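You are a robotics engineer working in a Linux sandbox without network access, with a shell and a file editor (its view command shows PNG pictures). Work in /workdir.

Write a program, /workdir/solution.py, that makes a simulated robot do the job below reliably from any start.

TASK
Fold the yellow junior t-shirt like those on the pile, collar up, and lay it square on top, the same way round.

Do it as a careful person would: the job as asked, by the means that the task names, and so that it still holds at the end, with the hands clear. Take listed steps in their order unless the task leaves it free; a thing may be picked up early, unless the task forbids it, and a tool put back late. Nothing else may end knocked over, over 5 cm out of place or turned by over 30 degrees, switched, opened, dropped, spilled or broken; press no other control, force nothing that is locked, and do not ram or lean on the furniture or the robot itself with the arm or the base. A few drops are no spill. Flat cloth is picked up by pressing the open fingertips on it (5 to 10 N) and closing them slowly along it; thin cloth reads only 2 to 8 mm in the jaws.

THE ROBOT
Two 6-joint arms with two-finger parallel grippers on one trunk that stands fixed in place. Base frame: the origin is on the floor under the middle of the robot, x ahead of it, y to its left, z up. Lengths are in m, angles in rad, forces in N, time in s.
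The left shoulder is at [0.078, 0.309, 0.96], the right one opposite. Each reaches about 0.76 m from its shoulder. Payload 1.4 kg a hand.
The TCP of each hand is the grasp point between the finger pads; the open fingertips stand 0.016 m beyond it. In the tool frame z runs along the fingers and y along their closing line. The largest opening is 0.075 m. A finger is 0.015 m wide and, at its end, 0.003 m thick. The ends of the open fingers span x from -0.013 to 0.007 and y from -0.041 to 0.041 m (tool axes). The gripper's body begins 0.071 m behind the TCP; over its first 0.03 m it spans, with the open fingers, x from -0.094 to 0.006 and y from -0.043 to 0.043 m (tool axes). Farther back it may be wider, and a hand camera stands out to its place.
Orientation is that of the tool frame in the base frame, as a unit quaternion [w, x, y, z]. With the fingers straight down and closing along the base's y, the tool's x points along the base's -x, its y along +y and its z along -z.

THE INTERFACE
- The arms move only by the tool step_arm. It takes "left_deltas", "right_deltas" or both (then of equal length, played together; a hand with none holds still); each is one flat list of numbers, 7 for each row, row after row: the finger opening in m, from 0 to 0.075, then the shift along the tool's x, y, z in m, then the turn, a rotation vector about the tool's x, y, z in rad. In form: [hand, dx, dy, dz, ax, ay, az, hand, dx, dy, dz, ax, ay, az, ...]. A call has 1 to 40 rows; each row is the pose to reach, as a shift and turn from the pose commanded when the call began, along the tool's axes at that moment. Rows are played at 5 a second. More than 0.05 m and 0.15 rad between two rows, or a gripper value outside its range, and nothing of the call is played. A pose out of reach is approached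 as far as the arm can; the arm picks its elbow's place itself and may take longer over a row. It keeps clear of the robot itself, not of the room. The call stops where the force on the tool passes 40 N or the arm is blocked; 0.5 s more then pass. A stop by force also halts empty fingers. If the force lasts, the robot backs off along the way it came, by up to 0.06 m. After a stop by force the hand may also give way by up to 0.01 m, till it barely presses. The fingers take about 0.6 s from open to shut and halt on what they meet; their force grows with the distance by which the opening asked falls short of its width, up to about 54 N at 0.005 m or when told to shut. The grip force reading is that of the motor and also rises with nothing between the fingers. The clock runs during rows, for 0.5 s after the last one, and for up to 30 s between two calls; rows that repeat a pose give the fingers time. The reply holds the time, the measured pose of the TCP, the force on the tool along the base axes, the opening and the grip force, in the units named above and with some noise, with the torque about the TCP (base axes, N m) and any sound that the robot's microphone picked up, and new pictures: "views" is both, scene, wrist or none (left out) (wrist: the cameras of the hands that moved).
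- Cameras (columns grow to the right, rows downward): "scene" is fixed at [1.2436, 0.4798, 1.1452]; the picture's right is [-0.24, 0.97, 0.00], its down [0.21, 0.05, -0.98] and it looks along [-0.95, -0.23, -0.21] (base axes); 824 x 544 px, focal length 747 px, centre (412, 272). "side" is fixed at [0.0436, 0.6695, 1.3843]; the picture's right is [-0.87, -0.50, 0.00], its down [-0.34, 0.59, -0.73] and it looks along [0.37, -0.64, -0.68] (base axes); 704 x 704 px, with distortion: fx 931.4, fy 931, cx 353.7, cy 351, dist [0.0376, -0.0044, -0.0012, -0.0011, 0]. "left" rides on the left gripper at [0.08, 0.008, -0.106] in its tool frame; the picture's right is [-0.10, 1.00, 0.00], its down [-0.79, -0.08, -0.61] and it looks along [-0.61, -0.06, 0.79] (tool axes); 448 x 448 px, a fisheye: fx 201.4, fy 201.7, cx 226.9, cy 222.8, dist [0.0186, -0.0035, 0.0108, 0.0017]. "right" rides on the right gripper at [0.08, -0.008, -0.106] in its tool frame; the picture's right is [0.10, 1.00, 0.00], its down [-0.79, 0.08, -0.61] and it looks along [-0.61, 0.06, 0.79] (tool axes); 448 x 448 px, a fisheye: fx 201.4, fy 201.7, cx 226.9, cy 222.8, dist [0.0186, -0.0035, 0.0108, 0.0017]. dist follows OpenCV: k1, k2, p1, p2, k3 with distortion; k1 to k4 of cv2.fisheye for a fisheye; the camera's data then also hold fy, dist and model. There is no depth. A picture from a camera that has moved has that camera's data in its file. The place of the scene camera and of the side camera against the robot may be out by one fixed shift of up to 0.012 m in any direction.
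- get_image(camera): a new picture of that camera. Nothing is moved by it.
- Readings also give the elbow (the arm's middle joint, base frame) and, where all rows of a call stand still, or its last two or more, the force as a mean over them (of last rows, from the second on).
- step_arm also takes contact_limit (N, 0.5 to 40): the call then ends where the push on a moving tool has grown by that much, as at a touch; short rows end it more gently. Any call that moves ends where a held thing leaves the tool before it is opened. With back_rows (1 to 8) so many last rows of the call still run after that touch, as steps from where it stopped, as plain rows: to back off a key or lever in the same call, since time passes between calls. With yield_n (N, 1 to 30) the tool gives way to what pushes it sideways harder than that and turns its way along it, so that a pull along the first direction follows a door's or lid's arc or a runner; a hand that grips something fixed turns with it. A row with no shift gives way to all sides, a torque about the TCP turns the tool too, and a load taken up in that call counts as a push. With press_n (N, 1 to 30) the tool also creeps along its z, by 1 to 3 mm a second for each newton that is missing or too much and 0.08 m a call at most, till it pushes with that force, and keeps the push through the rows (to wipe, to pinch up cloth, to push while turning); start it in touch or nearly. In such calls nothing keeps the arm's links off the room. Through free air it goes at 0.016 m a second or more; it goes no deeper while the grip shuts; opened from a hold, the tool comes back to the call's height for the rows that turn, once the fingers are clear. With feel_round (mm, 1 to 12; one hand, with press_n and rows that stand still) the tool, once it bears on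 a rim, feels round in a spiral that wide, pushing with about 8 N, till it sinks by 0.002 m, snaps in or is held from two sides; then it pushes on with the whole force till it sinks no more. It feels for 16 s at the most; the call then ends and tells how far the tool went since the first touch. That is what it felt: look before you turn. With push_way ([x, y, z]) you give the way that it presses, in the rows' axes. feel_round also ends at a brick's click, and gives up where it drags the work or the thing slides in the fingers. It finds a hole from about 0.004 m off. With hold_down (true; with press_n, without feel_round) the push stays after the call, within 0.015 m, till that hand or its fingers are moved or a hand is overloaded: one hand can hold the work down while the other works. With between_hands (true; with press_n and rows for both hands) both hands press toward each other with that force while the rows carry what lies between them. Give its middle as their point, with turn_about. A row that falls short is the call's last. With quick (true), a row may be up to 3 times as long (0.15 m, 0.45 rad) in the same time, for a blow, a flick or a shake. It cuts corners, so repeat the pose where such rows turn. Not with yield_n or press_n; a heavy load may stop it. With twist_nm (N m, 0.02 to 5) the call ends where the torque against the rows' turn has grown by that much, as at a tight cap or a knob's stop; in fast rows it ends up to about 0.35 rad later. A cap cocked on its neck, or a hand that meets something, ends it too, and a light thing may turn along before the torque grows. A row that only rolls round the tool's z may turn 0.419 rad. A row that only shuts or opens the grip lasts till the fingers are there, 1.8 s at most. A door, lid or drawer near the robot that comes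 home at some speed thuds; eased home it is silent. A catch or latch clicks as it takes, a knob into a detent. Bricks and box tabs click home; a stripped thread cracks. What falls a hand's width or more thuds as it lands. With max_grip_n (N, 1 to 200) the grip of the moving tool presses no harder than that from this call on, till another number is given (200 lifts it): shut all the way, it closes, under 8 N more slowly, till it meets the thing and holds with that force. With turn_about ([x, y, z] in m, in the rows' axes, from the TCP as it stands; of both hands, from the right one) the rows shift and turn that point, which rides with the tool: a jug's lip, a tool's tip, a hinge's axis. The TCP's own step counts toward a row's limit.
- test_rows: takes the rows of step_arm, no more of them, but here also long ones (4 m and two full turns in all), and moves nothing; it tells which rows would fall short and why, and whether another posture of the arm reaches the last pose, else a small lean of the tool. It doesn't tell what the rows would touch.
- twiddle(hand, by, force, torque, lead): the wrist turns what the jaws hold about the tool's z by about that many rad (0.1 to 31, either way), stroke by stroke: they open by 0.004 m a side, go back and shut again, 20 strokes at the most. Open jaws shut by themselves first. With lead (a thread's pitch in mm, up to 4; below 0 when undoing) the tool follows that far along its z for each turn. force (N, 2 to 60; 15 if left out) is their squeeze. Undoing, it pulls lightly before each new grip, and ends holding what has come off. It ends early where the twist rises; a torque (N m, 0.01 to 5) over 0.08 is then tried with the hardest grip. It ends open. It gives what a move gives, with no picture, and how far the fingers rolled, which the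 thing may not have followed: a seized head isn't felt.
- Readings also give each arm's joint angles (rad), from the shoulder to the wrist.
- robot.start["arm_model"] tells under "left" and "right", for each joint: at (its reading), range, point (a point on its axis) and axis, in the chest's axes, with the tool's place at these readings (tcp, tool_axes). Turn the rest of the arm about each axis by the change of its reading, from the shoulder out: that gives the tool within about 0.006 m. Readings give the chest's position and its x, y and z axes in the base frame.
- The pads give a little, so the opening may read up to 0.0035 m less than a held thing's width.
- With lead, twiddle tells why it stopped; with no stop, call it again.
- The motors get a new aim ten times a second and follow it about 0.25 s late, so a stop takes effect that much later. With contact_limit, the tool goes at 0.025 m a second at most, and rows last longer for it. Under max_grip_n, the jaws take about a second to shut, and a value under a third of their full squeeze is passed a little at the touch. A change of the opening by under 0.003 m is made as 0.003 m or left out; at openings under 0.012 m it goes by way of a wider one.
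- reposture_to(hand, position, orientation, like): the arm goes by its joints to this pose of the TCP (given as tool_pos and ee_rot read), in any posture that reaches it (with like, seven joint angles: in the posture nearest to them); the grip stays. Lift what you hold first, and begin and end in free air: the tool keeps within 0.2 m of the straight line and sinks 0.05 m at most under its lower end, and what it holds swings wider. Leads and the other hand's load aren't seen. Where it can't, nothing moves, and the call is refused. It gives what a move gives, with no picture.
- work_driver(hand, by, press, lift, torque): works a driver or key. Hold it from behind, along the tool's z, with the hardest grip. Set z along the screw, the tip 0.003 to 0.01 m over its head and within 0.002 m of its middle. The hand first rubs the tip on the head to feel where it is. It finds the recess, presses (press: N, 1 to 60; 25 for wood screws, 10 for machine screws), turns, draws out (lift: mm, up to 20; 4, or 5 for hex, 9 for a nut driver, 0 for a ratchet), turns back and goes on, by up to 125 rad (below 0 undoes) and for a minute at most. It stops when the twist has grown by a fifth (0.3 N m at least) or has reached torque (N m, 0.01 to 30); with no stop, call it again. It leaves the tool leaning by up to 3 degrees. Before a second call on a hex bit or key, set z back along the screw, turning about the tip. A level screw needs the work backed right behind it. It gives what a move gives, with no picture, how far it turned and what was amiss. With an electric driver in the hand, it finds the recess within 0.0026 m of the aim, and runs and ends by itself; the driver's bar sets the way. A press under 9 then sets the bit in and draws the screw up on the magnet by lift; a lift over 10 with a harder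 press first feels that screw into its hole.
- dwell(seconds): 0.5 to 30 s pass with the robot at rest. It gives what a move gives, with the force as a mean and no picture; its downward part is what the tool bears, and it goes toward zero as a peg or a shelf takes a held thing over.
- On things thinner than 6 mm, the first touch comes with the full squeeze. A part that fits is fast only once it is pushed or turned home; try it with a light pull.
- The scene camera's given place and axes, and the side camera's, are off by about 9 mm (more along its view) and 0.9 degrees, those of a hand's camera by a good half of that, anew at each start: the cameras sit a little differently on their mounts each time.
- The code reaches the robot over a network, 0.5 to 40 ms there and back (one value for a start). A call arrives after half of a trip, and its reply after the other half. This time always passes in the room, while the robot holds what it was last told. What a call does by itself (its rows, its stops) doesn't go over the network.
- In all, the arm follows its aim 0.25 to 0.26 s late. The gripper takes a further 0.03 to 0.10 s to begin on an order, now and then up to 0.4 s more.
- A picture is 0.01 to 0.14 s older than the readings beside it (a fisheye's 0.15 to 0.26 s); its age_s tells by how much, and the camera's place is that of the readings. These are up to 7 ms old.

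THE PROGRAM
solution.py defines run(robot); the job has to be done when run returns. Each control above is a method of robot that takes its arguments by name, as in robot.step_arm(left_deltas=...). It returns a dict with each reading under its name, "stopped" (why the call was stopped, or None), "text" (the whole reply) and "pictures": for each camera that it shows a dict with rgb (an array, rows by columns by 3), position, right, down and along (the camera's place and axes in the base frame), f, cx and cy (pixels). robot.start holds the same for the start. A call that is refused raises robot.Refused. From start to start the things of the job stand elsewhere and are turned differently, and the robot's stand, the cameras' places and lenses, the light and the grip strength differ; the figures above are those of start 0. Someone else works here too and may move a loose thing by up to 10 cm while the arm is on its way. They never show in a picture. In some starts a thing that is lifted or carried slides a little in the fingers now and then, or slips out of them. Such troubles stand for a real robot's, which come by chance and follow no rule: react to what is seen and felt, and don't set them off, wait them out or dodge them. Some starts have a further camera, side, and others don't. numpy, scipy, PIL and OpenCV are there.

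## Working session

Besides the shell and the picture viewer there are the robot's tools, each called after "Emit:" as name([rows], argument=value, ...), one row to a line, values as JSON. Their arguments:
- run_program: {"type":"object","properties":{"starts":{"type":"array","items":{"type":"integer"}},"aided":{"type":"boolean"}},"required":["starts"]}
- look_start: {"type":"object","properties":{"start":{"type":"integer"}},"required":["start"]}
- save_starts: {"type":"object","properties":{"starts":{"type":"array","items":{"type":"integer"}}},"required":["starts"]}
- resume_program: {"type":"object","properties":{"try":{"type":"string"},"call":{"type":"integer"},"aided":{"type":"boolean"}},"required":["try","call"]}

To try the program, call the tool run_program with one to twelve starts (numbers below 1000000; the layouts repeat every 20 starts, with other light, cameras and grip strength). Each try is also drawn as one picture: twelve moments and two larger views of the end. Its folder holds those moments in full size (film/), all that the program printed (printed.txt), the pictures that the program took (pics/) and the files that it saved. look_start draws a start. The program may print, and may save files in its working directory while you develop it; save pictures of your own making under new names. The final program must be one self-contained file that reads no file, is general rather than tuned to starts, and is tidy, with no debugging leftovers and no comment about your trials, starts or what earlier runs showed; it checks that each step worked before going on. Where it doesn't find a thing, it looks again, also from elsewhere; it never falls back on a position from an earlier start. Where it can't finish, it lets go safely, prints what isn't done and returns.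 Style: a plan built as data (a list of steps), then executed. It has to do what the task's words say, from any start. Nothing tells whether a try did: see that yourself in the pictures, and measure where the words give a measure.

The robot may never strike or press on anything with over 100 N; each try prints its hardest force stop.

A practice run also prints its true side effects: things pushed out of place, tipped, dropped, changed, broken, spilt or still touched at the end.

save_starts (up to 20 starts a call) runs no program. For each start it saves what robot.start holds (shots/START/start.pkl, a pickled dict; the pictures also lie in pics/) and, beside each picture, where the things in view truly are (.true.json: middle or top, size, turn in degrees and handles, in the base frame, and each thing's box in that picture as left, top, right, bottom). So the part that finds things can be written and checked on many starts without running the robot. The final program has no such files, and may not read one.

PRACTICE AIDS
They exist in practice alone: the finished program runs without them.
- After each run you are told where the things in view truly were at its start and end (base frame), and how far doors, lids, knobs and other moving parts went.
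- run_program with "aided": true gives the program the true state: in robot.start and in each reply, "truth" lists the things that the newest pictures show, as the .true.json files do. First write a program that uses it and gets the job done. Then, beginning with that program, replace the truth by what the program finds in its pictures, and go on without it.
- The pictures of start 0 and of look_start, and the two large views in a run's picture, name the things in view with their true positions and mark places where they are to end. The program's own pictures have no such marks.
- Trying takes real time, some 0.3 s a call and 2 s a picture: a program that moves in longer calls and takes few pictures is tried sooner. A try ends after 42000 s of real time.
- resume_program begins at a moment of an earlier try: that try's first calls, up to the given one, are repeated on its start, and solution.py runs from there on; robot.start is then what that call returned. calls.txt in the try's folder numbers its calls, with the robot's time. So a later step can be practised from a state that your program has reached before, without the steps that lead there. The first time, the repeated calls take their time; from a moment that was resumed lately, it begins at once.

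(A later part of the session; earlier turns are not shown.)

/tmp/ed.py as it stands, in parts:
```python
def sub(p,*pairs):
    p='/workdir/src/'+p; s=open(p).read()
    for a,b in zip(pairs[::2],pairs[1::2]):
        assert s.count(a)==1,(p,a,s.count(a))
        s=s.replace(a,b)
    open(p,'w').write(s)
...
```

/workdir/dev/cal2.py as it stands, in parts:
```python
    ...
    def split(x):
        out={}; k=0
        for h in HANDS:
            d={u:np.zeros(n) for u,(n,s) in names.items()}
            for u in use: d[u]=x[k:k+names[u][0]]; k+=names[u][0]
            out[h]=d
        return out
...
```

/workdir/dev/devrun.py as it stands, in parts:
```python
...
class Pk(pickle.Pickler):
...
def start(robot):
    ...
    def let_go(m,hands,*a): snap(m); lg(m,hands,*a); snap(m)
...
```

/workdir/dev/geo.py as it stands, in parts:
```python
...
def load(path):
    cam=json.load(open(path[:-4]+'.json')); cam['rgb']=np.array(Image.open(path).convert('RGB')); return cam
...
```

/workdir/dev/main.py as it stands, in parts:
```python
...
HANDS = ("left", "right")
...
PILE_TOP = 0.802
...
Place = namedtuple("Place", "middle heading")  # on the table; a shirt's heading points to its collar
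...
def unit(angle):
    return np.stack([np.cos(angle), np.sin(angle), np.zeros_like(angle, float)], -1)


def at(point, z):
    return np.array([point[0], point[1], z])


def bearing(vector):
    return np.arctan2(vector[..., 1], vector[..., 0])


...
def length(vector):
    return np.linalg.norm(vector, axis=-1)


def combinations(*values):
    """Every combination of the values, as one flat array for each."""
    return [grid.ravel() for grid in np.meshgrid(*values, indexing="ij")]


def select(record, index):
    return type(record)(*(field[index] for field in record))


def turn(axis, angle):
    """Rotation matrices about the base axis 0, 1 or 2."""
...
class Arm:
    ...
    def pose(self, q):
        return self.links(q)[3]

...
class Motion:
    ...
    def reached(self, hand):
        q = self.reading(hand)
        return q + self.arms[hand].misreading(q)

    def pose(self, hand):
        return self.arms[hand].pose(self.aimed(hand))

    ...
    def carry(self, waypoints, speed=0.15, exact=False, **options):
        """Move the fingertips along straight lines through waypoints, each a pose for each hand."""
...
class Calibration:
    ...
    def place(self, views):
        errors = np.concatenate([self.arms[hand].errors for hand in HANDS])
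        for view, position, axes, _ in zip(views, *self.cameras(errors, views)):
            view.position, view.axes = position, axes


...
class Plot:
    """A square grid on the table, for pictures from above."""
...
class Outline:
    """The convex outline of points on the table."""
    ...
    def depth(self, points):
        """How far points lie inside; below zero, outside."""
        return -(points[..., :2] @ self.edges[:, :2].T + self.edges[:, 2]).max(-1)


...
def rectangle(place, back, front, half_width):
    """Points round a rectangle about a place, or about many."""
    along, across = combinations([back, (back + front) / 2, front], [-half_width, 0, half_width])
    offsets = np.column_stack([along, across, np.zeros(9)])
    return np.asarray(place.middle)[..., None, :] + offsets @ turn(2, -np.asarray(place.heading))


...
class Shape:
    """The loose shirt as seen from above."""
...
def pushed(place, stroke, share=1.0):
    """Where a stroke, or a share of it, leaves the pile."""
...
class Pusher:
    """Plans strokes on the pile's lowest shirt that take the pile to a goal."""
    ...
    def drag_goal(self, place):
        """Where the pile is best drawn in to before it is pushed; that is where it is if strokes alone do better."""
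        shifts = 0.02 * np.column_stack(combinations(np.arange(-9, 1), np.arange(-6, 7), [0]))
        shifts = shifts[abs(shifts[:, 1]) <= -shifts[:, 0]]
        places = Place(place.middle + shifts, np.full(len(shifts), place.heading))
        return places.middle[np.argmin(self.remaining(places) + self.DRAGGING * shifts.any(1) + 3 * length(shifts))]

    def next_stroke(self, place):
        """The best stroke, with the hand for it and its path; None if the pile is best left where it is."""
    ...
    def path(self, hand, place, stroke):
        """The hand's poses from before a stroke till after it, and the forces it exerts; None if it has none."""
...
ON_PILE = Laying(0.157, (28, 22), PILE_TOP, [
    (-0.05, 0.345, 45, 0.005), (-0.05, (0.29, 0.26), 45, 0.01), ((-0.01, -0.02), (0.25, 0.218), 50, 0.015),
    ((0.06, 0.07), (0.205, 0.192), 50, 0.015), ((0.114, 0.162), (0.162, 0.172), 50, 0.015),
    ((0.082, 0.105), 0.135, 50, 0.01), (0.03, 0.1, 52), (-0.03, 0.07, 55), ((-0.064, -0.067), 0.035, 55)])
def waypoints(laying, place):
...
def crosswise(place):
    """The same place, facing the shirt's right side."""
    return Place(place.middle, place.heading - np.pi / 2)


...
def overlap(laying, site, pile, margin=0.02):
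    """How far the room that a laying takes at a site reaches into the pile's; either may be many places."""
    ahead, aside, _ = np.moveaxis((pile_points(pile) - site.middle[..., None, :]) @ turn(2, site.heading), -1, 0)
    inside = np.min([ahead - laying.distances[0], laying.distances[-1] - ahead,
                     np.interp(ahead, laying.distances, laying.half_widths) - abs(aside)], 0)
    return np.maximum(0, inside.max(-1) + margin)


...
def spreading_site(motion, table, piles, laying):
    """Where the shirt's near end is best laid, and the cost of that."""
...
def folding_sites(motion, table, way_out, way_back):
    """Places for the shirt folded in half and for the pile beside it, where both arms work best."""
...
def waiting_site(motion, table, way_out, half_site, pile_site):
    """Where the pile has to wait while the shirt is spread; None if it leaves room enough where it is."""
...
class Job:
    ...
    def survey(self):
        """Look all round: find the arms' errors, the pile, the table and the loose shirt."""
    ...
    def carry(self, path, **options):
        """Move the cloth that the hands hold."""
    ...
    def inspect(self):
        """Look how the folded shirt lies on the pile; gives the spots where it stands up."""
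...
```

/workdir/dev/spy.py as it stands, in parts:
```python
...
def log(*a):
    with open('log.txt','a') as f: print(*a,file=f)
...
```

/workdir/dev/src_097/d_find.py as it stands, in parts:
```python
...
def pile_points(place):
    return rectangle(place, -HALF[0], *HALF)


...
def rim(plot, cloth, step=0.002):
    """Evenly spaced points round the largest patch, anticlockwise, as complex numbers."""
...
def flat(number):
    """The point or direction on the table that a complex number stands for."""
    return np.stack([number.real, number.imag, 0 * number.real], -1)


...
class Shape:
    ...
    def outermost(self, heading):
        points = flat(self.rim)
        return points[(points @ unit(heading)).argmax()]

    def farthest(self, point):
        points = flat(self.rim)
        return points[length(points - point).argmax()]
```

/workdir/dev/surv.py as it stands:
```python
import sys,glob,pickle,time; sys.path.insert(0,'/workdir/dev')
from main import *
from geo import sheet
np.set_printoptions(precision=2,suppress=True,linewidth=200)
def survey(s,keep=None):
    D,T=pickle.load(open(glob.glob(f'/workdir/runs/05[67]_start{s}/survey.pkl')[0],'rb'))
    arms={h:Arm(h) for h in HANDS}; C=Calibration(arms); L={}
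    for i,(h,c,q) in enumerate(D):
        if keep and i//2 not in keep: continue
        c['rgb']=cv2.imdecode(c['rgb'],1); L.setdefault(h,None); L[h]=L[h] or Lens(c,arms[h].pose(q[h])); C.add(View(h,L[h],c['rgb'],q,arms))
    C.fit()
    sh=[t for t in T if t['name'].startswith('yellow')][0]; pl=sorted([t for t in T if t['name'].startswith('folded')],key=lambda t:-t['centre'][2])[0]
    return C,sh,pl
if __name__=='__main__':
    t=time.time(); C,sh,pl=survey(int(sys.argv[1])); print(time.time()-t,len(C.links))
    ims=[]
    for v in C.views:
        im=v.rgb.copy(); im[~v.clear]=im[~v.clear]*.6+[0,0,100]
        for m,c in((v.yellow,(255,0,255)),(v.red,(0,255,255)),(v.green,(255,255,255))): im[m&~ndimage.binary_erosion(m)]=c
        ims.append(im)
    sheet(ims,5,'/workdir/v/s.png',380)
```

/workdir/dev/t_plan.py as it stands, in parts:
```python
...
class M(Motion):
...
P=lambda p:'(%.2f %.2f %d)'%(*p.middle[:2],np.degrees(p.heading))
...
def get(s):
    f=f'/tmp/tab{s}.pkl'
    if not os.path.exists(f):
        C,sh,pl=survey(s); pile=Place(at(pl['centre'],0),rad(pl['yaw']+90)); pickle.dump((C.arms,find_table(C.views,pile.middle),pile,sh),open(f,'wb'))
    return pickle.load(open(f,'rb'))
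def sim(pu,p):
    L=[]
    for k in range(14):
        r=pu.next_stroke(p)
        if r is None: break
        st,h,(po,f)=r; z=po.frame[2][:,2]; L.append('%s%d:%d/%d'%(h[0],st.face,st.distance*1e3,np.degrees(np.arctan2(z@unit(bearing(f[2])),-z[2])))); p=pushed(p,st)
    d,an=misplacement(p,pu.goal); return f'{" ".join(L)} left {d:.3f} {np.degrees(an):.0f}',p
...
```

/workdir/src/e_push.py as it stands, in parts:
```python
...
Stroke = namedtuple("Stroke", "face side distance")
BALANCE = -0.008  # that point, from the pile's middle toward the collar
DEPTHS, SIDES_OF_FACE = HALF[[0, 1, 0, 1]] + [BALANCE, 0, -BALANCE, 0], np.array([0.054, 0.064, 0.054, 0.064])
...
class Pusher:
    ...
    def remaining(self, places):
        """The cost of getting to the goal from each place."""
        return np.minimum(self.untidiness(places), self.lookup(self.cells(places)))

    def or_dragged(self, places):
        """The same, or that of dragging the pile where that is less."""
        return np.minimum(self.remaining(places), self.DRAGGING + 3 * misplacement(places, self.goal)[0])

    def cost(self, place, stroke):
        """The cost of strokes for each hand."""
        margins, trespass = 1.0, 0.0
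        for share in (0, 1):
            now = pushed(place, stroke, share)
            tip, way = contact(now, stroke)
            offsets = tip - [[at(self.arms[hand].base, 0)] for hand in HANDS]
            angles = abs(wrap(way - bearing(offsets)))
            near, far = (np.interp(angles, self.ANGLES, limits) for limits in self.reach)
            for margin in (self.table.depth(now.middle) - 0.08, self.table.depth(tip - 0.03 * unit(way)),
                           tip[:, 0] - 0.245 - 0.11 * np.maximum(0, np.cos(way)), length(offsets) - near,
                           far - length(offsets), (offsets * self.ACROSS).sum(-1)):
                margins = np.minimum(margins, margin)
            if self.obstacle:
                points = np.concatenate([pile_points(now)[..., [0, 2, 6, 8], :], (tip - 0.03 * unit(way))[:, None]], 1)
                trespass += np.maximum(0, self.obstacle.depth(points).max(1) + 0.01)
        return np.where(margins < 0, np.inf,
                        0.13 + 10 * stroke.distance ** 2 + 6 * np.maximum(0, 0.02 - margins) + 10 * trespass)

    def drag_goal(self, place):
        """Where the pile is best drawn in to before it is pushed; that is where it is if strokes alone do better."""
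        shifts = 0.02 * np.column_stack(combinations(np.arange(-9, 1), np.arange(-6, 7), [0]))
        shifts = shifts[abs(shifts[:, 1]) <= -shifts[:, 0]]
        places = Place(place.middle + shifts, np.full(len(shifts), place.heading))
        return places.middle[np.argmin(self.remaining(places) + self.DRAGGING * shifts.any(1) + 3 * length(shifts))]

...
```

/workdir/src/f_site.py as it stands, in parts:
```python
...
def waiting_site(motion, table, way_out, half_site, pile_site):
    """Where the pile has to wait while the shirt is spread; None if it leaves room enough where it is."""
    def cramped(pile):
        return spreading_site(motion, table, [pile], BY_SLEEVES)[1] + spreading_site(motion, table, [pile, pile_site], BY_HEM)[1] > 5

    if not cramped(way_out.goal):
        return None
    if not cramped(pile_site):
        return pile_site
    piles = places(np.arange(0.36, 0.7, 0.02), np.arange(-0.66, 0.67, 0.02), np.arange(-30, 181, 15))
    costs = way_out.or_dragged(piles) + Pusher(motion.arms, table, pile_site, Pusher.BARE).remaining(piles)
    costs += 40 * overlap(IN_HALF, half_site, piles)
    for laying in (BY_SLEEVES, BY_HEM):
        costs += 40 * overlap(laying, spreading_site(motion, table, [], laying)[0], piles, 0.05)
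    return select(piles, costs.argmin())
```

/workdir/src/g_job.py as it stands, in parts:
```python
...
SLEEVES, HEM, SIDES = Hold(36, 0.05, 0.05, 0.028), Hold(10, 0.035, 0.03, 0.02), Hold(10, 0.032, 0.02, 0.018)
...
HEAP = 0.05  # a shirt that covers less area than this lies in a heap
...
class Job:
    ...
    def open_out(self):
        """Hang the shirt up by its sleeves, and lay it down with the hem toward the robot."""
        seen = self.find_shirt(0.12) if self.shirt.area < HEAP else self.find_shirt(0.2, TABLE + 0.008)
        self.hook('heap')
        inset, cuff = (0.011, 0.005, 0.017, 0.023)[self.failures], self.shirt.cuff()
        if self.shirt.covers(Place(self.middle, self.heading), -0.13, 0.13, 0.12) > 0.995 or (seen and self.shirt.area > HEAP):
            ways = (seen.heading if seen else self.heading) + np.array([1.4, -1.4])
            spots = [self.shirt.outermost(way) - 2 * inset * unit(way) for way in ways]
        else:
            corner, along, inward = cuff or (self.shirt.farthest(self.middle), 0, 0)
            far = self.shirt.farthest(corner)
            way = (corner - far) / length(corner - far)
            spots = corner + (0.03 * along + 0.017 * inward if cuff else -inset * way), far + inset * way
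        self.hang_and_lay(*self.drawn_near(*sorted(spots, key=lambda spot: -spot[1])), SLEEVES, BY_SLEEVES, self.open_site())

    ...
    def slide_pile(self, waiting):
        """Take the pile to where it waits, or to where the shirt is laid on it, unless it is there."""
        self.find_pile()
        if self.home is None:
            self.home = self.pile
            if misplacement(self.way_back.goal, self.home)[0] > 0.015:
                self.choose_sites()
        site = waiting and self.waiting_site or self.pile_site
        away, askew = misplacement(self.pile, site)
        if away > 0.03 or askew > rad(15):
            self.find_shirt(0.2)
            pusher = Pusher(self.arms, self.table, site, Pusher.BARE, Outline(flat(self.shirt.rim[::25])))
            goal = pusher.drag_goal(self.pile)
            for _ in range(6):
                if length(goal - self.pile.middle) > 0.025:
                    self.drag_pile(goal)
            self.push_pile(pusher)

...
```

```bash
cd /workdir; awk '/CK print call 176/,/SETBACK/' runs/098_start260/log.txt | cut -c1-260; sed -n 176,186p runs/098_start260/calls.txt | cut -c1-300; cat dev/spy.py; cat dev/t_w.py
```

```text
== CK print call 176 t=368.4
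   flat Place(middle=array([0.552, 0.248, 0.   ]), heading=np.float64(-0.28396083356754354)) [-0.152  0.168] 1.0 0.135404
   take cost 0.05
  [177] step_arm t=372.0 real=2 rows=9 stop=None l:[0.471, 0.412, 0.908] F[-7, -2, -2] g0.0319 r:[0.394, 0.141, 0.912] F[-1, -2, 0] g0.0319
  [178] step_arm t=373.9 real=1 rows=7 stop=None l:[0.477, 0.412, 0.79] F[0, -1, 2] g0.0319 r:[0.392, 0.14, 0.787] F[-2, -4, 0] g0.0319
  [179] step_arm t=375.1 real=8 rows=3 stop=None l:[0.475, 0.412, 0.759] F[-1, -1, 6] g0.0319 r:[0.394, 0.147, 0.762] F[5, 4, 4] g0.0319
  [180] step_arm t=375.9 real=11 rows=1 stop=None l:[0.475, 0.413, 0.758] F[-2, -1, 8] g0.0319
  [181] step_arm t=378.9 real=38 rows=8 stop=None l:[0.471, 0.413, 0.758] F[0, 0, 10] g0.0036 r:[0.388, 0.146, 0.759] F[-3, -3, 8] g0.0
   took [0.0036, 0.0]
>> SETBACK Setback('a hand got too little cloth')
176 368.4 s step_arm
177 372.0 s step_arm
178 373.9 s step_arm
179 375.1 s step_arm
180 375.9 s step_arm
181 378.9 s step_arm
182 378.9 s get_image
183 380.3 s step_arm
184 381.4 s step_arm
185 383.4 s step_arm
186 384.1 s step_arm
"""dev only: robot proxy that logs calls and keeps pictures"""
import time,pickle,zlib,numpy as np
def log(*a):
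    with open('log.txt','a') as f: print(*a,file=f)
class Spy:
    def __init__(s,robot): s.r=robot; s.start=robot.start; s.Refused=robot.Refused; s.m=None; s.n=0; s.truth=robot.start.get('truth')
    def __getattr__(s,name):
        f=getattr(s.r,name)
        def call(**kw):
            t=time.time(); o=f(**kw); s.n+=1
            if o.get('truth'): s.truth=o['truth']
            if 'clock' in o and name!='test_rows':
                rows=max([len(v)//7 for k,v in kw.items() if k.endswith('_deltas')]+[0])
                log(f"  [{s.n}] {name} t={o['clock']} real={time.time()-t:.0f} rows={rows} stop={o.get('stopped')}",
                  *[f"{h[0]}:{np.round(o[h+'_tool_pos'],3).tolist()} F{np.round(o.get(h+'_mean force',o[h+'_force'])).astype(int).tolist()} g{o[h+'_opening']}" for h in('left','right') if h+'_deltas' in kw or kw.get('hand')==h])
                for l in o['text'].split('\n'):
                    if any(k in l for k in('out of reach','short','sound','thud')): log('     !',l[:300])
            return o
        return call
from t_plan import *
def plan(arms,T,pile,sh,tag):
    m=M(arms); t=time.time()
    pu=Pusher(arms,T,pile,Pusher.LADEN); po=Pusher(arms,T,pile,Pusher.BARE,outward=True); A,B=folding_sites(m,T,po,pu); W=waiting_site(m,T,po,A,B)
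    S1,c1=spreading_site(m,T,[W or pile],BY_SLEEVES); S2,c2=spreading_site(m,T,[W or pile,W or B],BY_HEM)
    print(f'{tag} pile {P(pile)} W {W and P(W)} S1 {P(S1)} {c1:.1f} S2 {P(S2)} {c2:.1f} A {P(A)} ov {overlap(IN_HALF,A,B):.3f} B {P(B)} {time.time()-t:.0f}s',flush=True)
    p=pile
    for goal,ob in ([(W,Outline(np.array(sh['corners'])))] if W else [])+[(B,Outline(rectangle(A,-.12,.08,.19)) if W else Outline(rectangle(S2,0,.4,.18)))]:
        b=Pusher(arms,T,goal,Pusher.BARE,ob); g=b.drag_goal(p); d=g-p.middle; o,p=sim(b,p._replace(middle=g)); print('    drag',d[:2],o)
    print('    back',sim(pu,p)[0],flush=True)
if __name__=='__main__':
  for s in sys.argv[1:]:
    n,*d=s.split(':'); arms,T,pile,sh=get(int(n))
    if d:
        v=np.array([*eval(d[0]),0]); T.edges[:,2]-=T.edges[:,:2]@v[:2]; pile=pile._replace(middle=pile.middle+v); sh['corners']=np.array(sh['corners'])+v
    plan(arms,T,pile,sh,s)
```

```bash
cd /workdir/dev; sed -n 1,40p t_plan.py; cat t_size.py; python3 t_size.py 095 096 2>&1 | cut -c1-200; cat /tmp/ed.py 2>/dev/null | head -20
```

```text
from surv import *
class M(Motion):
    def __init__(s,arms): s.arms=arms; s.aim={h:arms[h].parked for h in HANDS}
P=lambda p:'(%.2f %.2f %d)'%(*p.middle[:2],np.degrees(p.heading))
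import os
def get(s):
    f=f'/tmp/tab{s}.pkl'
    if not os.path.exists(f):
        C,sh,pl=survey(s); pile=Place(at(pl['centre'],0),rad(pl['yaw']+90)); pickle.dump((C.arms,find_table(C.views,pile.middle),pile,sh),open(f,'wb'))
    return pickle.load(open(f,'rb'))
def sim(pu,p):
    L=[]
    for k in range(14):
        r=pu.next_stroke(p)
        if r is None: break
        st,h,(po,f)=r; z=po.frame[2][:,2]; L.append('%s%d:%d/%d'%(h[0],st.face,st.distance*1e3,np.degrees(np.arctan2(z@unit(bearing(f[2])),-z[2])))); p=pushed(p,st)
    d,an=misplacement(p,pu.goal); return f'{" ".join(L)} left {d:.3f} {np.degrees(an):.0f}',p
if __name__=='__main__':
  for s in map(int,sys.argv[1:]):
    arms,T,pile,sh=get(s); m=M(arms)
    t=time.time(); pu=Pusher(arms,T,pile,Pusher.LADEN); po=Pusher(arms,T,pile,Pusher.BARE,outward=True); t0=time.time()-t; t=time.time(); A,B=folding_sites(m,T,po,pu); c=[float(q.remaining(Place(B.middle[None],B.heading[None]))[0]) for q in(po,pu)]; t=time.time()-t
    S1=spreading_site(m,T,[pile],BY_SLEEVES,-.02,.02); S2=spreading_site(m,T,[pile,B],BY_HEM,.08,.19)
    print(f'{s} pile {P(pile)} S1 {P(S1)} S2 {P(S2)} A {P(A)} B {P(B)} cost {c[0]:.2f} {c[1]:.2f} {t0:.0f}+{t:.0f}s')
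    pb=Pusher(arms,T,B,Pusher.BARE); c=pb.remaining(select(pile,None))[0]; o,p=sim(pb,pile._replace(middle=(g:=pb.drag_goal(pile)))); o='%.2f %s '%(c,g)+o; print('    out',o,'| back',sim(pu,p)[0],flush=True)
from devrun import *
def rel(p,pl): return np.round((np.array(p)-at(pl.middle,PILE_TOP))@turn(2,pl.heading)*1e3).astype(int)
for d in sorted(sum([glob.glob(f'/workdir/runs/{int(r):03d}_start*') for r in sys.argv[1:]],[])):
    run=os.path.basename(d)
    if not glob.glob(d+'/ck_laid*'): continue
    job,_=load(run,'laid'); sh,pl=truth(job); C=np.array([rel(p,pl) for p in sh['corners']])
    print(run,'mid',rel(sh['centre'],pl)[:2],'neck',rel(sh['neck'],pl),'corners',C[:,:2].tolist(),'top',sh['top_z'],sh.get('size'))
print(sh); print([t for t in job.motion.robot.truth if t['name'].startswith('folded')][0])
095_start103 mid [2 5] neck [116  10   0] corners [[108, 96], [-104, 93], [-104, -59], [109, -88]] top 0.833 None
095_start104 mid [0 0] neck [121   0  -2] corners [[97, 105], [-91, 83], [-105, -89], [105, -99]] top 0.84 None
095_start106 mid [3 4] neck [106  10   2] corners [[107, 95], [-97, 91], [-92, -82], [101, -88]] top 0.839 None
095_start107 mid [-3  5] neck [113  21   9] corners [[97, 104], [-106, 92], [-109, -66], [112, -91]] top 0.831 None
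095_start110 mid [5 3] neck [118  17  -3] corners [[116, -95], [101, 113], [-101, 91], [-99, -83]] top 0.836 None
095_start113 mid [-6  6] neck [113   4   2] corners [[100, 102], [-102, 98], [-111, -74], [97, -90]] top 0.831 None
095_start114 mid [-2  9] neck [122  14 -11] corners [[105, 97], [-110, 103], [-113, -68], [117, -93]] top 0.828 None
095_start118 mid [3 3] neck [89 -7  5] corners [[109, 96], [-98, 95], [-96, -75], [98, -104]] top 0.842 None
095_start119 mid [-5  2] neck [120   5  -4] corners [[107, 103], [-107, 97], [-117, -67], [110, -93]] top 0.831 None
095_start124 mid [4 0] neck [115   6   1] corners [[108, 97], [-96, 90], [-96, -83], [100, -98]] top 0.835 None
095_start126 mid [1 6] neck [93  3  2] corners [[104, 108], [-101, 91], [-90, -82], [119, -89]] top 0.838 None
096_start203 mid [ 7 -1] neck [113   8   0] corners [[102, 93], [-99, 89], [-83, -79], [115, -97]] top 0.832 None
096_start204 mid [ 0 -2] neck [120   7   0] corners [[110, 96], [-100, 91], [-97, -91], [117, -96]] top 0.834 None
096_start206 mid [-1 -1] neck [109  -5   2] corners [[104, 101], [-97, 92], [-114, -79], [96, -112]] top 0.836 None
096_start210 mid [4 5] neck [122   8   0] corners [[104, 82], [-94, 95], [-101, -58], [122, -89]] top 0.835 None
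096_start214 mid [0 5] neck [125   2 -10] corners [[116, 91], [-108, 94], [-112, -72], [112, -88]] top 0.832 None
096_start216 mid [1 1] neck [113  11   1] corners [[104, 95], [-98, 92], [-100, -75], [109, -94]] top 0.829 None
096_start218 mid [ 4 -8] neck [109 -20   2] corners [[115, 86], [-98, 84], [-102, -80], [87, -107]] top 0.845 None
096_start224 mid [-4 -1] neck [105   1   2] corners [[106, 92], [-100, 93], [-115, -65], [101, -105]] top 0.834 None
096_start226 mid [1 0] neck [109 -22   2] corners [[108, 99], [-103, 86], [-97, -81], [112, -77]] top 0.84 None
096_start238 mid [ 5 -1] neck [103   6   9] corners [[101, 102], [-104, 88], [-95, -82], [127, -98]] top 0.84 None
{'name': 'yellow junior t-shirt', 'centre': [0.631, -0.195, 0.814], 'corners': [[0.519, -0.11, 0.808], [0.554, -0.313, 0.824], [0.722, -0.286, 0.822], [0.715, -0.063, 0.807]], 'top_z': 0.84, 'own_corn
{'name': 'folded yellow t-shirt', 'centre': [0.631, -0.2, 0.792], 'size': [0.189, 0.229, 0.021], 'yaw': 6.0, 'tilt': 0, 'foot_top_z': [0.782, 0.802]}
def sub(p,*pairs):
    p='/workdir/src/'+p; s=open(p).read()
    for a,b in zip(pairs[::2],pairs[1::2]):
        assert s.count(a)==1,(p,a,s.count(a))
        s=s.replace(a,b)
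    open(p,'w').write(s)
def between(p,a,b,new):
    p='/workdir/src/'+p; s=open(p).read(); assert s.count(a)==1,(a,s.count(a)); i=s.index(a); j=s.index(b,i+1) if b else len(s)
    open(p,'w').write(s[:i]+new+s[j:])
```

```bash
cd /workdir/dev; cp ed.py /tmp/ed.py; cat > t_w.py <<'E'
from t_plan import *
def hull(points,margin):
    points=np.array(points); W=unit(rad(np.arange(0,360,30))); return Outline(points[(points@W.T).argmax(0)]+margin*W)
def plan(arms,T,pile,sh,tag):
    m=M(arms); t=time.time()
    pu=Pusher(arms,T,pile,Pusher.LADEN); po=Pusher(arms,T,pile,Pusher.BARE,outward=True); A,B=folding_sites(m,T,po,pu); W=waiting_site(m,T,po,A,B)
    S1,c1=spreading_site(m,T,[W or pile],BY_SLEEVES); S2,c2=spreading_site(m,T,[W or pile,W or B],BY_HEM)
    print(f'{tag} pile {P(pile)} W {W and P(W)} S1 {P(S1)} {c1:.1f} S2 {P(S2)} {c2:.1f} A {P(A)} ov {overlap(IN_HALF,A,B):.3f} B {P(B)} {time.time()-t:.0f}s',flush=True)
    p=pile
    for goal,ob in ([(W,hull(sh['corners'],.02))] if W else [])+[(B,Outline(rectangle(A,-.12,.08,.19)) if W else Outline(rectangle(S2,0,.4,.18)))]:
        t=time.time(); b=Pusher(arms,T,goal,Pusher.BARE,ob); g=b.drag_goal(p); d=g-p.middle; o,p=sim(b,p._replace(middle=g)); print('    drag',d[:2],o,'%.0fs'%(time.time()-t),*[P(v) for v in b.visited if W])
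    print('    back',sim(pu,p)[0],flush=True)
if __name__=='__main__':
  for s in sys.argv[1:]:
    n,*d=s.split(':'); arms,T,pile,sh=get(int(n))
    if d:
        v=np.array([*eval(d[0]),0]); T.edges[:,2]-=T.edges[:,:2]@v[:2]; pile=pile._replace(middle=pile.middle+v); sh['corners']=np.array(sh['corners'])+v
    plan(arms,T,pile,sh,s)
E
python3 t_w.py 4 6 18 14 1 13 > /tmp/before.txt; cat /tmp/before.txt
python3 - <<'E'
from t_plan import *
for n in range(20):
    arms,T,pile,sh=get(n); s=np.array(sh['own_corners'])[2:,:2]; print(n,s.round(2).tolist(), 'by y',s[0,1]>s[1,1],'by bearing',bearing(s[0])>bearing(s[1]), 'dir %.0f'%np.degrees(bearing(s[0]-s[1])), 'mid bearing %.0f'%np.degrees(bearing(s.mean(0))))
print(get(0)[3]['corners'])
E
```

```text
4 pile (0.69 -0.09 50) W None S1 (0.34 0.20 -14) 0.2 S2 (0.28 0.32 -14) 0.9 A (0.44 0.13 65) ov 0.005 B (0.61 -0.18 100) 12s
    drag [-0.1  -0.02] l3:39/27 l2:51/7 left 0.006 0 8s
    back r0:95/14 r3:73/35 r0:18/34 left 0.005 0
6 pile (0.69 0.01 31) W None S1 (0.34 0.32 0) 0.9 S2 (0.28 0.32 -14) 2.4 A (0.41 0.16 65) ov 0.000 B (0.58 -0.16 100) 13s
    drag [-0.14 -0.08] l3:62/34 l2:51/14 left 0.007 6 7s
    back r0:73/14 r3:39/34 r0:84/27 r0:39/28 left 0.006 1
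18 pile (0.64 -0.13 71) W None S1 (0.34 0.24 0) 0.4 S2 (0.28 0.24 0) 1.6 A (0.44 0.13 65) ov 0.005 B (0.61 -0.18 100) 14s
    drag [0. 0.] l2:51/13 left 0.020 3 8s
    back r0:51/13 left 0.000 0
14 pile (0.29 -0.42 13) W None S1 (0.34 0.16 -14) 0.1 S2 (0.28 0.12 0) 0.4 A (0.51 0.04 55) ov 0.000 B (0.40 -0.28 80) 15s
    drag [0. 0.] r3:62/8 r3:84/13 r3:39/13 r1:95/7 r1:95/7 r1:73/7 r1:62/7 r3:62/7 r1:39/7 r0:39/8 left 0.002 1 11s
    back r2:84/13 r2:95/13 left 0.014 1
1 pile (0.47 -0.47 7) W None S1 (0.34 0.16 -14) 0.1 S2 (0.28 0.08 0) 0.4 A (0.51 0.04 55) ov 0.000 B (0.43 -0.30 80) 15s
    drag [0. 0.] r1:51/13 r1:73/14 r0:62/7 left 0.007 1 10s
    back r2:73/13 r3:95/21 r3:18/13 left 0.008 0
13 pile (0.50 -0.15 -14) W None S1 (0.37 0.20 0) 0.4 S2 (0.28 0.28 -14) 1.0 A (0.48 0.07 55) ov 0.000 B (0.43 -0.26 70) 11s
    drag [0. 0.] l3:84/14 r1:62/14 l2:95/8 left 0.011 1 7s
    back r0:95/14 l3:51/35 r1:73/13 left 0.006 1
0 [[0.46, 0.34], [0.28, 0.38]] by y False by bearing False dir -12 mid bearing 45
1 [[0.4, -0.28], [0.41, -0.1]] by y False by bearing False dir -92 mid bearing -25
2 [[0.44, -0.05], [0.38, 0.12]] by y False by bearing False dir -71 mid bearing 5
3 [[0.65, -0.23], [0.56, -0.07]] by y False by bearing False dir -62 mid bearing -14
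4 [[0.53, 0.03], [0.39, 0.15]] by y False by bearing False dir -38 mid bearing 11
5 [[0.46, -0.19], [0.42, -0.01]] by y False by bearing False dir -77 mid bearing -13
6 [[0.51, 0.04], [0.4, 0.18]] by y False by bearing False dir -50 mid bearing 13
7 [[0.63, -0.03], [0.51, 0.11]] by y False by bearing False dir -48 mid bearing 4
8 [[0.6, -0.25], [0.58, -0.07]] by y False by bearing False dir -82 mid bearing -15
9 [[0.47, -0.08], [0.35, 0.06]] by y False by bearing False dir -50 mid bearing -1
10 [[0.4, -0.12], [0.37, 0.06]] by y False by bearing False dir -79 mid bearing -5
11 [[0.57, -0.23], [0.49, -0.07]] by y False by bearing False dir -64 mid bearing -16
12 [[0.48, -0.27], [0.4, -0.1]] by y False by bearing False dir -65 mid bearing -23
13 [[0.55, 0.06], [0.56, 0.24]] by y False by bearing False dir -92 mid bearing 15
14 [[0.34, -0.28], [0.26, -0.11]] by y False by bearing False dir -66 mid bearing -33
15 [[0.37, -0.19], [0.29, -0.03]] by y False by bearing False dir -64 mid bearing -18
16 [[0.47, -0.1], [0.38, 0.06]] by y False by bearing False dir -60 mid bearing -3
17 [[0.38, -0.11], [0.35, 0.07]] by y False by bearing False dir -82 mid bearing -3
18 [[0.45, 0.05], [0.31, 0.17]] by y False by bearing False dir -39 mid bearing 16
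19 [[0.53, -0.19], [0.54, -0.01]] by y False by bearing False dir -93 mid bearing -10
[[0.267, 0.39, 0.745], [0.31, 0.263, 0.756], [0.478, 0.335, 0.75], [0.397, 0.456, 0.747]]
```

```bash
cd /tmp; cat > e1.py <<'E'
from ed import *
sub('g_job.py','key=lambda spot: -spot[1])), SLEEVES','key=bearing, reverse=True)), SLEEVES',
"Outline(flat(self.shirt.rim[::25]))","self.shirt.outline(0.02 if self.shirt.area < HEAP else 0)")
sub('d_find.py','''    def farthest(self, point):''','''    def outline(self, margin):
        return Outline([self.outermost(way) + margin * unit(way) for way in rad(np.arange(0, 360, 30))])

    def farthest(self, point):''')
sub('e_push.py','pile_points(now)[..., [0, 2, 6, 8], :]','pile_points(now)',
'''        shifts = 0.02 * np.column_stack(combinations(np.arange(-9, 1), np.arange(-6, 7), [0]))
        shifts = shifts[abs(shifts[:, 1]) <= -shifts[:, 0]]
''','''        shifts = 0.02 * np.column_stack(combinations(np.arange(-9, 10), np.arange(-6, 7), [0]))
        shifts = shifts[shifts @ unit(bearing(-place.middle)) >= 0.7 * length(shifts)]
''')
sub('f_site.py','''    costs = way_out.or_dragged(piles) + Pusher(motion.arms, table, pile_site, Pusher.BARE).remaining(piles)
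''','''    overshot = piles._replace(middle=piles.middle + 0.02 * unit(bearing(piles.middle)))
    costs = way_out.or_dragged(piles) + Pusher(motion.arms, table, pile_site, Pusher.BARE).remaining(overshot)
''')
E
python3 e1.py; cd /workdir; python3 dev/build.py; cd dev; python3 t_w.py 0 4 6 18 14 1 13
```

```text
0 pile (0.54 0.17 55) W (0.36 0.66 29) S1 (0.34 0.32 0) 0.8 S2 (0.31 0.32 -14) 1.5 A (0.55 0.01 45) ov 0.002 B (0.40 0.32 90) 24s
    drag [0. 0.] r0:73/34 r1:73/8 l1:95/13 l1:73/13 l1:95/13 l1:95/13 l1:62/13 l1:62/13 left 0.001 1 9s (0.54 0.17 55) (0.60 0.21 17) (0.59 0.27 -11) (0.60 0.37 7) (0.58 0.44 22) (0.53 0.53 41) (0.46 0.59 54) (0.40 0.62 66) (0.36 0.66 29)
    drag [0. 0.] l3:95/13 l3:95/7 l3:95/7 l1:39/13 l2:95/7 left 0.009 1 8s (0.36 0.66 29) (0.39 0.57 10) (0.41 0.48 10) (0.45 0.40 48) (0.41 0.42 69) (0.40 0.33 91)
    back l2:39/13 l0:51/13 l3:95/13 l3:95/13 l3:18/34 left 0.010 0
4 pile (0.69 -0.09 50) W None S1 (0.34 0.20 -14) 0.2 S2 (0.28 0.32 -14) 0.9 A (0.44 0.13 65) ov 0.005 B (0.61 -0.18 100) 11s
    drag [-0.1  -0.02] l3:39/27 l2:51/7 left 0.006 0 9s
    back r0:95/14 r3:73/35 r0:18/34 left 0.005 0
6 pile (0.69 0.01 31) W None S1 (0.34 0.32 0) 0.9 S2 (0.28 0.32 -14) 2.4 A (0.41 0.16 65) ov 0.000 B (0.58 -0.16 100) 13s
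    drag [-0.14 -0.08] l3:62/34 l2:51/14 left 0.007 6 9s
    back r0:73/14 r3:39/34 r0:84/27 r0:39/28 left 0.006 1
18 pile (0.64 -0.13 71) W None S1 (0.34 0.24 0) 0.4 S2 (0.28 0.24 0) 1.6 A (0.44 0.13 65) ov 0.005 B (0.61 -0.18 100) 14s
    drag [0. 0.] l2:51/13 left 0.020 3 9s
    back r0:51/13 left 0.000 0
14 pile (0.29 -0.42 13) W None S1 (0.34 0.16 -14) 0.1 S2 (0.28 0.12 0) 0.4 A (0.51 0.04 55) ov 0.000 B (0.40 -0.28 80) 15s
    drag [0. 0.] r3:62/8 r3:84/13 r3:39/13 r1:95/7 r1:95/7 r1:73/7 r1:62/7 r3:62/7 r1:39/7 r0:39/8 left 0.002 1 12s
    back r2:84/13 r2:95/13 left 0.014 1
1 pile (0.47 -0.47 7) W None S1 (0.34 0.16 -14) 0.1 S2 (0.28 0.08 0) 0.4 A (0.51 0.04 55) ov 0.000 B (0.43 -0.30 80) 15s
    drag [0. 0.] r1:51/13 r1:73/14 r0:62/7 left 0.007 1 12s
    back r2:73/13 r3:95/21 r3:18/13 left 0.008 0
13 pile (0.50 -0.15 -14) W None S1 (0.37 0.20 0) 0.4 S2 (0.28 0.28 -14) 1.0 A (0.48 0.07 55) ov 0.000 B (0.43 -0.26 70) 11s
    drag [0. 0.] l3:84/14 r1:62/14 l2:95/8 left 0.011 1 8s
    back r0:95/14 l3:51/35 r1:73/13 left 0.006 1
```

```bash
cd /workdir/dev; cat > t_w3.py <<'E'
from t_plan import *
import main,inspect,re
arms,T,pile,sh=get(0)
if not os.path.exists('/tmp/shape0.pkl'):
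    C,_,_=survey(0); S=Shape(C.views,Plot(np.array(sh['centre']),.4,.002),T,pile); S.sights=None; pickle.dump(S,open('/tmp/shape0.pkl','wb'))
S=pickle.load(open('/tmp/shape0.pkl','rb')); R=flat(S.rim); print(np.array([S.outermost(w) for w in rad(np.arange(0,360,30))])[:,:2].round(3).tolist())
W=Place(np.array([.36,.66,0]),rad(30))
src=inspect.getsource(Pusher.cost)
for w,mg in ((10,.02),(30,.02),(30,.03),(60,.02)):
    import textwrap; d={}; exec(textwrap.dedent(re.sub(r'\d+ \* trespass',f'{w} * trespass',src)),main.__dict__,d); Pusher.cost=d['cost']
    b=Pusher(arms,T,W,Pusher.BARE,S.outline(mg)); p=pile; out=[]
    print('value',b.remaining(select(p,None)))
    for k in range(14):
        r=b.next_stroke(p)
        if not r: break
        st=r[0]; g=min(-Outline(pile_points(pushed(p,st,np.array(s)))).depth(R).max() for s in np.linspace(.1,1,10)); p=pushed(p,st); out.append(f'{r[1][0]}{st.face} {P(p)} {g*1e3:.0f}')
    print(w,mg,' | '.join(out),flush=True)
E
python3 t_w3.py
```

```text
[[0.471, 0.34], [0.447, 0.394], [0.389, 0.457], [0.383, 0.459], [0.334, 0.439], [0.262, 0.385], [0.255, 0.35], [0.264, 0.307], [0.3, 0.282], [0.355, 0.261], [0.436, 0.284], [0.468, 0.328]]
value [2.96]
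10 0.02 l0 (0.60 0.21 17) 29 | r1 (0.59 0.27 -11) 4 | l1 (0.60 0.37 7) 15 | l1 (0.58 0.44 22) 16 | l1 (0.54 0.52 33) 25 | l1 (0.48 0.58 50) 32 | l1 (0.42 0.62 65) 41 | l1 (0.37 0.67 30) 25
value [3.58]
30 0.02 r0 (0.60 0.21 17) 29 | r1 (0.60 0.26 -11) 6 | l1 (0.60 0.36 1) 18 | l1 (0.58 0.45 27) 19 | l1 (0.53 0.54 39) 30 | l1 (0.45 0.60 58) 36 | l1 (0.39 0.66 33) 21
value [4.63]
30 0.03 l0 (0.62 0.21 6) 25 | l1 (0.62 0.23 -4) 30 | l1 (0.62 0.32 8) 26 | l1 (0.60 0.42 8) 26 | l1 (0.57 0.50 31) 29 | l1 (0.52 0.57 42) 47 | l1 (0.44 0.63 61) 56 | l1 (0.39 0.68 33) 36
value [4.02]
60 0.02 l0 (0.62 0.21 6) 25 | r1 (0.62 0.23 0) 29 | l1 (0.62 0.31 0) 35 | l1 (0.60 0.41 18) 32 | l1 (0.56 0.49 31) 34 | l1 (0.50 0.57 50) 38 | l1 (0.42 0.62 63) 41 | l1 (0.37 0.67 33) 24
```

```bash
cd /tmp; cat > e1.py <<'E'
from ed import *
sub('g_job.py','''            pusher = Pusher(self.arms, self.table, site, Pusher.BARE, self.shirt.outline(0.02 if self.shirt.area < HEAP else 0))
''','''            berth = (0.03, 60) if self.shirt.area < HEAP else (0.01, 10)  # a brushed heap would hide its cuff
            pusher = Pusher(self.arms, self.table, site, Pusher.BARE, Obstacle(self.shirt.outline(), *berth))
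''')
sub('d_find.py','''    def outline(self, margin):
        return Outline([self.outermost(way) + margin * unit(way) for way in rad(np.arange(0, 360, 30))])''','''    def outline(self):
        return Outline([self.outermost(way) for way in rad(np.arange(0, 360, 30))])''')
sub('e_push.py','trespass += np.maximum(0, self.obstacle.depth(points).max(1) + 0.01)','trespass += self.obstacle.cost * np.maximum(0, self.obstacle.outline.depth(points).max(1) + self.obstacle.margin)',
'+ 10 * trespass)','+ trespass)',
'''BALANCE = -0.008''','''Obstacle = namedtuple("Obstacle", "outline margin cost")  # the cost is for each metre by which the pile comes too near
BALANCE = -0.008''')
E
python3 e1.py; cd /workdir; python3 dev/build.py; cd dev; sed -i 's/return Outline(points\[(points@W.T).argmax(0)\]+margin\*W)/return Obstacle(Outline(points[(points@W.T).argmax(0)]),.03,60)/; s/(B,Outline(rectangle(A,-.12,.08,.19)) if W else Outline(rectangle(S2,0,.4,.18)))/(B,Obstacle(Outline(rectangle(A,-.12,.08,.19)) if W else Outline(rectangle(S2,0,.4,.18)),.01,10))/' t_w.py; python3 t_w.py 0 13; grep -n "CK" ../runs/096_start210/log.txt ../runs/095_start103/log.txt; cat laid.py film.py
```

```text
0 pile (0.54 0.17 55) W (0.36 0.66 29) S1 (0.34 0.32 0) 0.8 S2 (0.31 0.32 -14) 1.5 A (0.55 0.01 45) ov 0.002 B (0.40 0.32 90) 24s
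    drag [0. 0.] r0:73/34 r1:62/7 l1:95/13 l1:73/13 l1:95/13 l1:84/14 l1:95/14 l1:62/7 left 0.019 1 8s (0.54 0.17 55) (0.60 0.21 17) (0.60 0.26 -11) (0.61 0.36 -4) (0.60 0.43 19) (0.56 0.52 32) (0.50 0.59 49) (0.42 0.64 68) (0.37 0.67 30)
    drag [0. 0.] l3:95/13 l3:95/7 l3:95/7 l1:39/14 l2:95/7 left 0.019 1 8s (0.37 0.67 30) (0.41 0.58 11) (0.42 0.49 0) (0.45 0.41 43) (0.42 0.43 67) (0.39 0.34 89)
    back l2:51/14 l0:51/14 l3:95/13 l3:95/13 l3:18/34 left 0.003 0
13 pile (0.50 -0.15 -14) W None S1 (0.37 0.20 0) 0.4 S2 (0.28 0.28 -14) 1.0 A (0.48 0.07 55) ov 0.000 B (0.43 -0.26 70) 12s
    drag [0. 0.] l3:84/14 r1:62/14 l2:95/8 left 0.011 1 9s
    back r0:95/14 l3:51/35 r1:73/13 left 0.006 1
../runs/096_start210/log.txt:15:== CK heap call 11 t=51.6
../runs/096_start210/log.txt:35:== CK hang2 call 23 t=71.9
../runs/096_start210/log.txt:44:== CK hem call 29 t=91.7
../runs/096_start210/log.txt:56:== CK hang4 call 37 t=108.5
../runs/096_start210/log.txt:93:>> SETBACK Setback('a move ended early (out of reach)')
../runs/096_start210/log.txt:147:== CK print call 101 t=226.5
../runs/096_start210/log.txt:161:== CK hang6 call 109 t=243.1
../runs/096_start210/log.txt:172:== CK print call 117 t=270.1
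../runs/096_start210/log.txt:182:== CK hang8 call 123 t=290.6
../runs/096_start210/log.txt:191:== CK laid call 129 t=309.5
../runs/096_start210/log.txt:217:== CK laid call 146 t=351.6
../runs/096_start210/log.txt:227:== CK laid call 151 t=372.3
../runs/095_start103/log.txt:15:== CK heap call 11 t=50.6
../runs/095_start103/log.txt:34:== CK hang2 call 22 t=71.0
../runs/095_start103/log.txt:47:== CK hem call 31 t=89.1
../runs/095_start103/log.txt:61:== CK hang4 call 40 t=105.3
../runs/095_start103/log.txt:162:== CK print call 109 t=229.9
../runs/095_start103/log.txt:174:== CK hang6 call 116 t=244.3
../runs/095_start103/log.txt:185:== CK print call 124 t=272.9
../runs/095_start103/log.txt:195:== CK hang8 call 130 t=292.0
../runs/095_start103/log.txt:204:== CK laid call 136 t=312.0
../runs/095_start103/log.txt:230:== CK laid call 153 t=353.8
../runs/095_start103/log.txt:248:== CK laid call 164 t=385.4
#!/usr/bin/env python3
"""laid.py MODE size rundirs: top views (collar up) of the half-folded (h), laid (l) state, raw pictures (r); prints sizes against the pile"""
from devrun import *
from geo import sheet
def top(v,place,z,R,n=400):
    a=np.linspace(R,-R,n); g=np.stack(np.meshgrid(a,a,[0.],indexing='ij'),-1)[:,:,0]@turn(2,place.heading).T+at(place.middle,z)
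    return v.sample(v.rgb,g).astype('u1'),lambda p:tuple(((R-((np.array(p)[:3]-at(place.middle,0))@turn(2,place.heading))[1::-1])/(2*R)*(n-1)).astype(int).tolist())
def rel(p,pl): return np.round((np.array(p)-at(pl.middle,PILE_TOP))@turn(2,pl.heading)*1e3).astype(int).tolist()
if __name__=='__main__':
  ims=[]; mode=sys.argv[1]
  for run in sys.argv[3:]:
    if '_' not in run: runs=[os.path.basename(d) for d in sorted(glob.glob(f'/workdir/runs/{int(run):03d}_start*'))]
    else: runs=[run]
    for run in runs:
      for k in mode:
        try: job,_=load(run,{'h':'print','l':'laid','r':'laid','L':'laid','R':'laid'}[k])
        except IndexError: continue
        sh,pl=truth(job); V=job.calibration.views[-4:]; V=sorted(V,key=lambda v:length(at(v.position-job.middle,0)))
        if k in'rR':
            for v in (V if k=='R' else V[-1:]):
                c=v.pixels(at(pl.middle,.8)); ims.append(cv2.resize(cv2.getRectSubPix(v.rgb,(230,230),tuple(map(float,c))),(400,400),interpolation=cv2.INTER_CUBIC))
            continue
        place=Place(job.middle,job.half_site.heading) if k=='h' else pl
        for v in V[:2 if k=='L' else 1]:
            im,px=top(v,place,.755 if k=='h' else .825,.25 if k=='h' else .16)
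            if k!='h': cv2.polylines(im,[np.array([px(p) for p in pile_points(pl)[[0,2,8,6]]])],True,(255,0,255),1)
            for p,c in zip(list(sh['own_corners'])+[sh['neck']],[(0,0,0),(0,0,0),(255,0,0),(0,0,255),(255,255,255)]): cv2.circle(im,px(p),3,c,-1)
            for p in sh['corners']: cv2.circle(im,px(p),3,(0,255,255),1)
            cv2.putText(im,run.replace('_start','/'),(5,18),0,.6,(255,255,255),2); ims.append(im)
        if k in 'lL': print(run,'mid',rel(sh['centre'],pl),'size',sh.get('size'),'yaw',sh.get('yaw'),'corners',[rel(p,pl) for p in sh['corners']],'top',sh['top_z'])
  sheet(ims,4,'/workdir/v/s.png',int(sys.argv[2]))
#!/usr/bin/env python3
"""film.py size RUN..: scene pictures of a filmed lay and the top view"""
from devrun import *
from geo import sheet,Image
from laid import top,rel
import json
ims=[]
for r in sys.argv[2:]:
  d=glob.glob(f'/workdir/runs/{int(r):03d}_start*')[0]; job,_=load(os.path.basename(d),'laid'); sh,pl=truth(job)
  for f in sorted(glob.glob(d+'/pics/*scene.png'))[-7:]:
    c=json.load(open(f[:-4]+'.json')); v=at(pl.middle+.03*unit(pl.heading-np.pi/2),.87)-c['position']; z=v@c['along']; px=(c['cx']+c['f']*(v@c['right'])/z,c['cy']+c['f']*(v@c['down'])/z); n=int(c['f']*.36/z)
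    ims.append(cv2.resize(cv2.getRectSubPix(np.array(Image.open(f).convert('RGB')),(n,n),px),(400,400),interpolation=cv2.INTER_CUBIC))
  v=min(job.calibration.views[-4:],key=lambda v:length(at(v.position-job.middle,0))); im,px=top(v,pl,.825,.16)
  cv2.polylines(im,[np.array([px(p) for p in pile_points(pl)[[0,2,8,6]]])],True,(255,0,255),1); cv2.putText(im,r,(5,18),0,.6,(255,255,255),2); ims.append(im)
  print(r,'mid',rel(sh['centre'],pl),'corners',[rel(p,pl) for p in sh['corners']],'top',sh['top_z'])
sheet(ims,4,'/workdir/v/s.png',int(sys.argv[1]))
```

```bash
cd /workdir; cat >> dev/devrun.py <<'E'

def lay2(job,path=None,film=False,speed=.11,back=0.,**kw):
    """from the 'hang' checkpoint of the last fold, with the stops after the first"""
    m=job.motion; mid=(m.pose('left').tip+m.pose('right').tip)/2; u=unit(job.pile.heading)
    goal=Place(job.pile.middle+((mid-job.pile.middle)@u-.005-back)*u,job.pile.heading)
    W=waypoints(ON_PILE._replace(path=path or ON_PILE.path[1:],**kw),crosswise(goal))
    for part in ([[w] for w in W] if film else [W]):
        job.carry(part,speed=speed,exact=True)
        if film:
            m.robot.get_image(camera='scene')
            log('   at',*[np.round((m.arms[h].pose(m.reached(h)).tip-at(job.pile.middle,PILE_TOP))@turn(2,job.pile.heading-np.pi/2),3) for h in HANDS],*[np.round(np.degrees(np.arcsin(m.pose(h).frame[:,2]@unit(job.pile.heading-np.pi/2)))) for h in HANDS])
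    m.let_go(HANDS,.025); job.middle,job.top_print=job.pile.middle,(np.zeros(3),0.); job.inspect()
E
cat > solution.py <<'E'
import sys; sys.path.insert(0,'/workdir/dev')
from devrun import *
def run(robot):
    job,_=start(robot); lay2(job,film=True,back=.005)
E
cd dev; rm -f ../v/s.png; python3 laid.py l 330 096_start210 095_start103 095_start107 095_start114 095_start119 096_start224 095_start124 096_start204 >/dev/null
```

```text
(no output)
```

View /workdir/v/s.png

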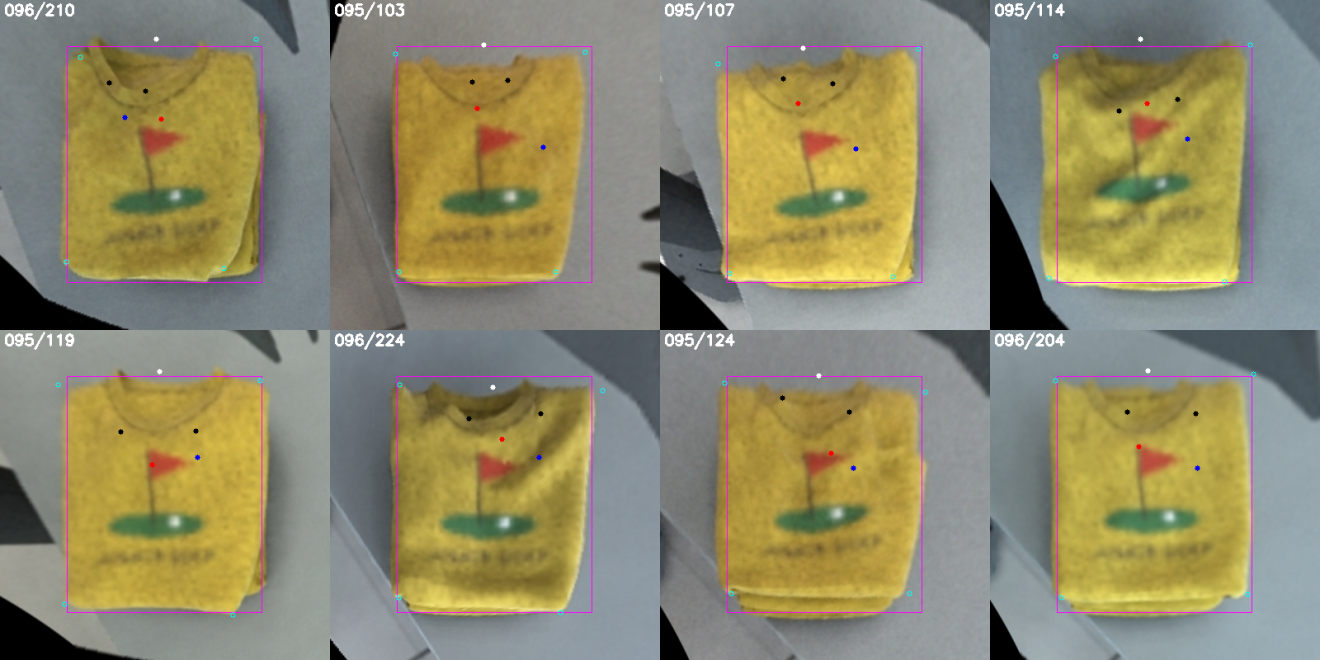

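Emit:
resume_program(try="096_start210", call=123, aided=true)

```text
start 210: the program ran to its end; ended at 314 s after 21 calls; force stops 0; side effects: junior pile was pushed out of place; picture: runs/099_start210/film.png
truly, at the start (base frame, m): yellow junior t-shirt middle [0.37, -0.038, 0.77], its own corners (two of the hem, then the upper outer ends) [[0.334, -0.039, 0.742], [0.374, -0.062, 0.742], [0.405, -0.123, 0.741], [0.371, 0.057, 0.741]], the middle of its top edge [0.434, -0.027, 0.741], 20% lying open; folded yellow t-shirt middle [0.43, -0.311, 0.792], turned -92.0 degrees; folded yellow t-shirt middle [0.429, -0.311, 0.771], turned -91.0 degrees; folded yellow t-shirt middle [0.434, -0.319, 0.75], turned -93.0 degrees
truly, at the end (base frame, m): yellow junior t-shirt middle [0.424, -0.28, 0.818], its own corners (two of the hem, then the upper outer ends) [[0.396, -0.191, 0.81], [0.447, -0.211, 0.815], [0.448, -0.218, 0.803], [0.405, -0.234, 0.814]], the middle of its top edge [0.459, -0.168, 0.805], 29% lying open; folded yellow t-shirt middle [0.425, -0.282, 0.792], turned -20.0 degrees; folded yellow t-shirt middle [0.426, -0.284, 0.771], turned -19.0 degrees; folded yellow t-shirt middle [0.43, -0.283, 0.75], turned -21.0 degrees
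```

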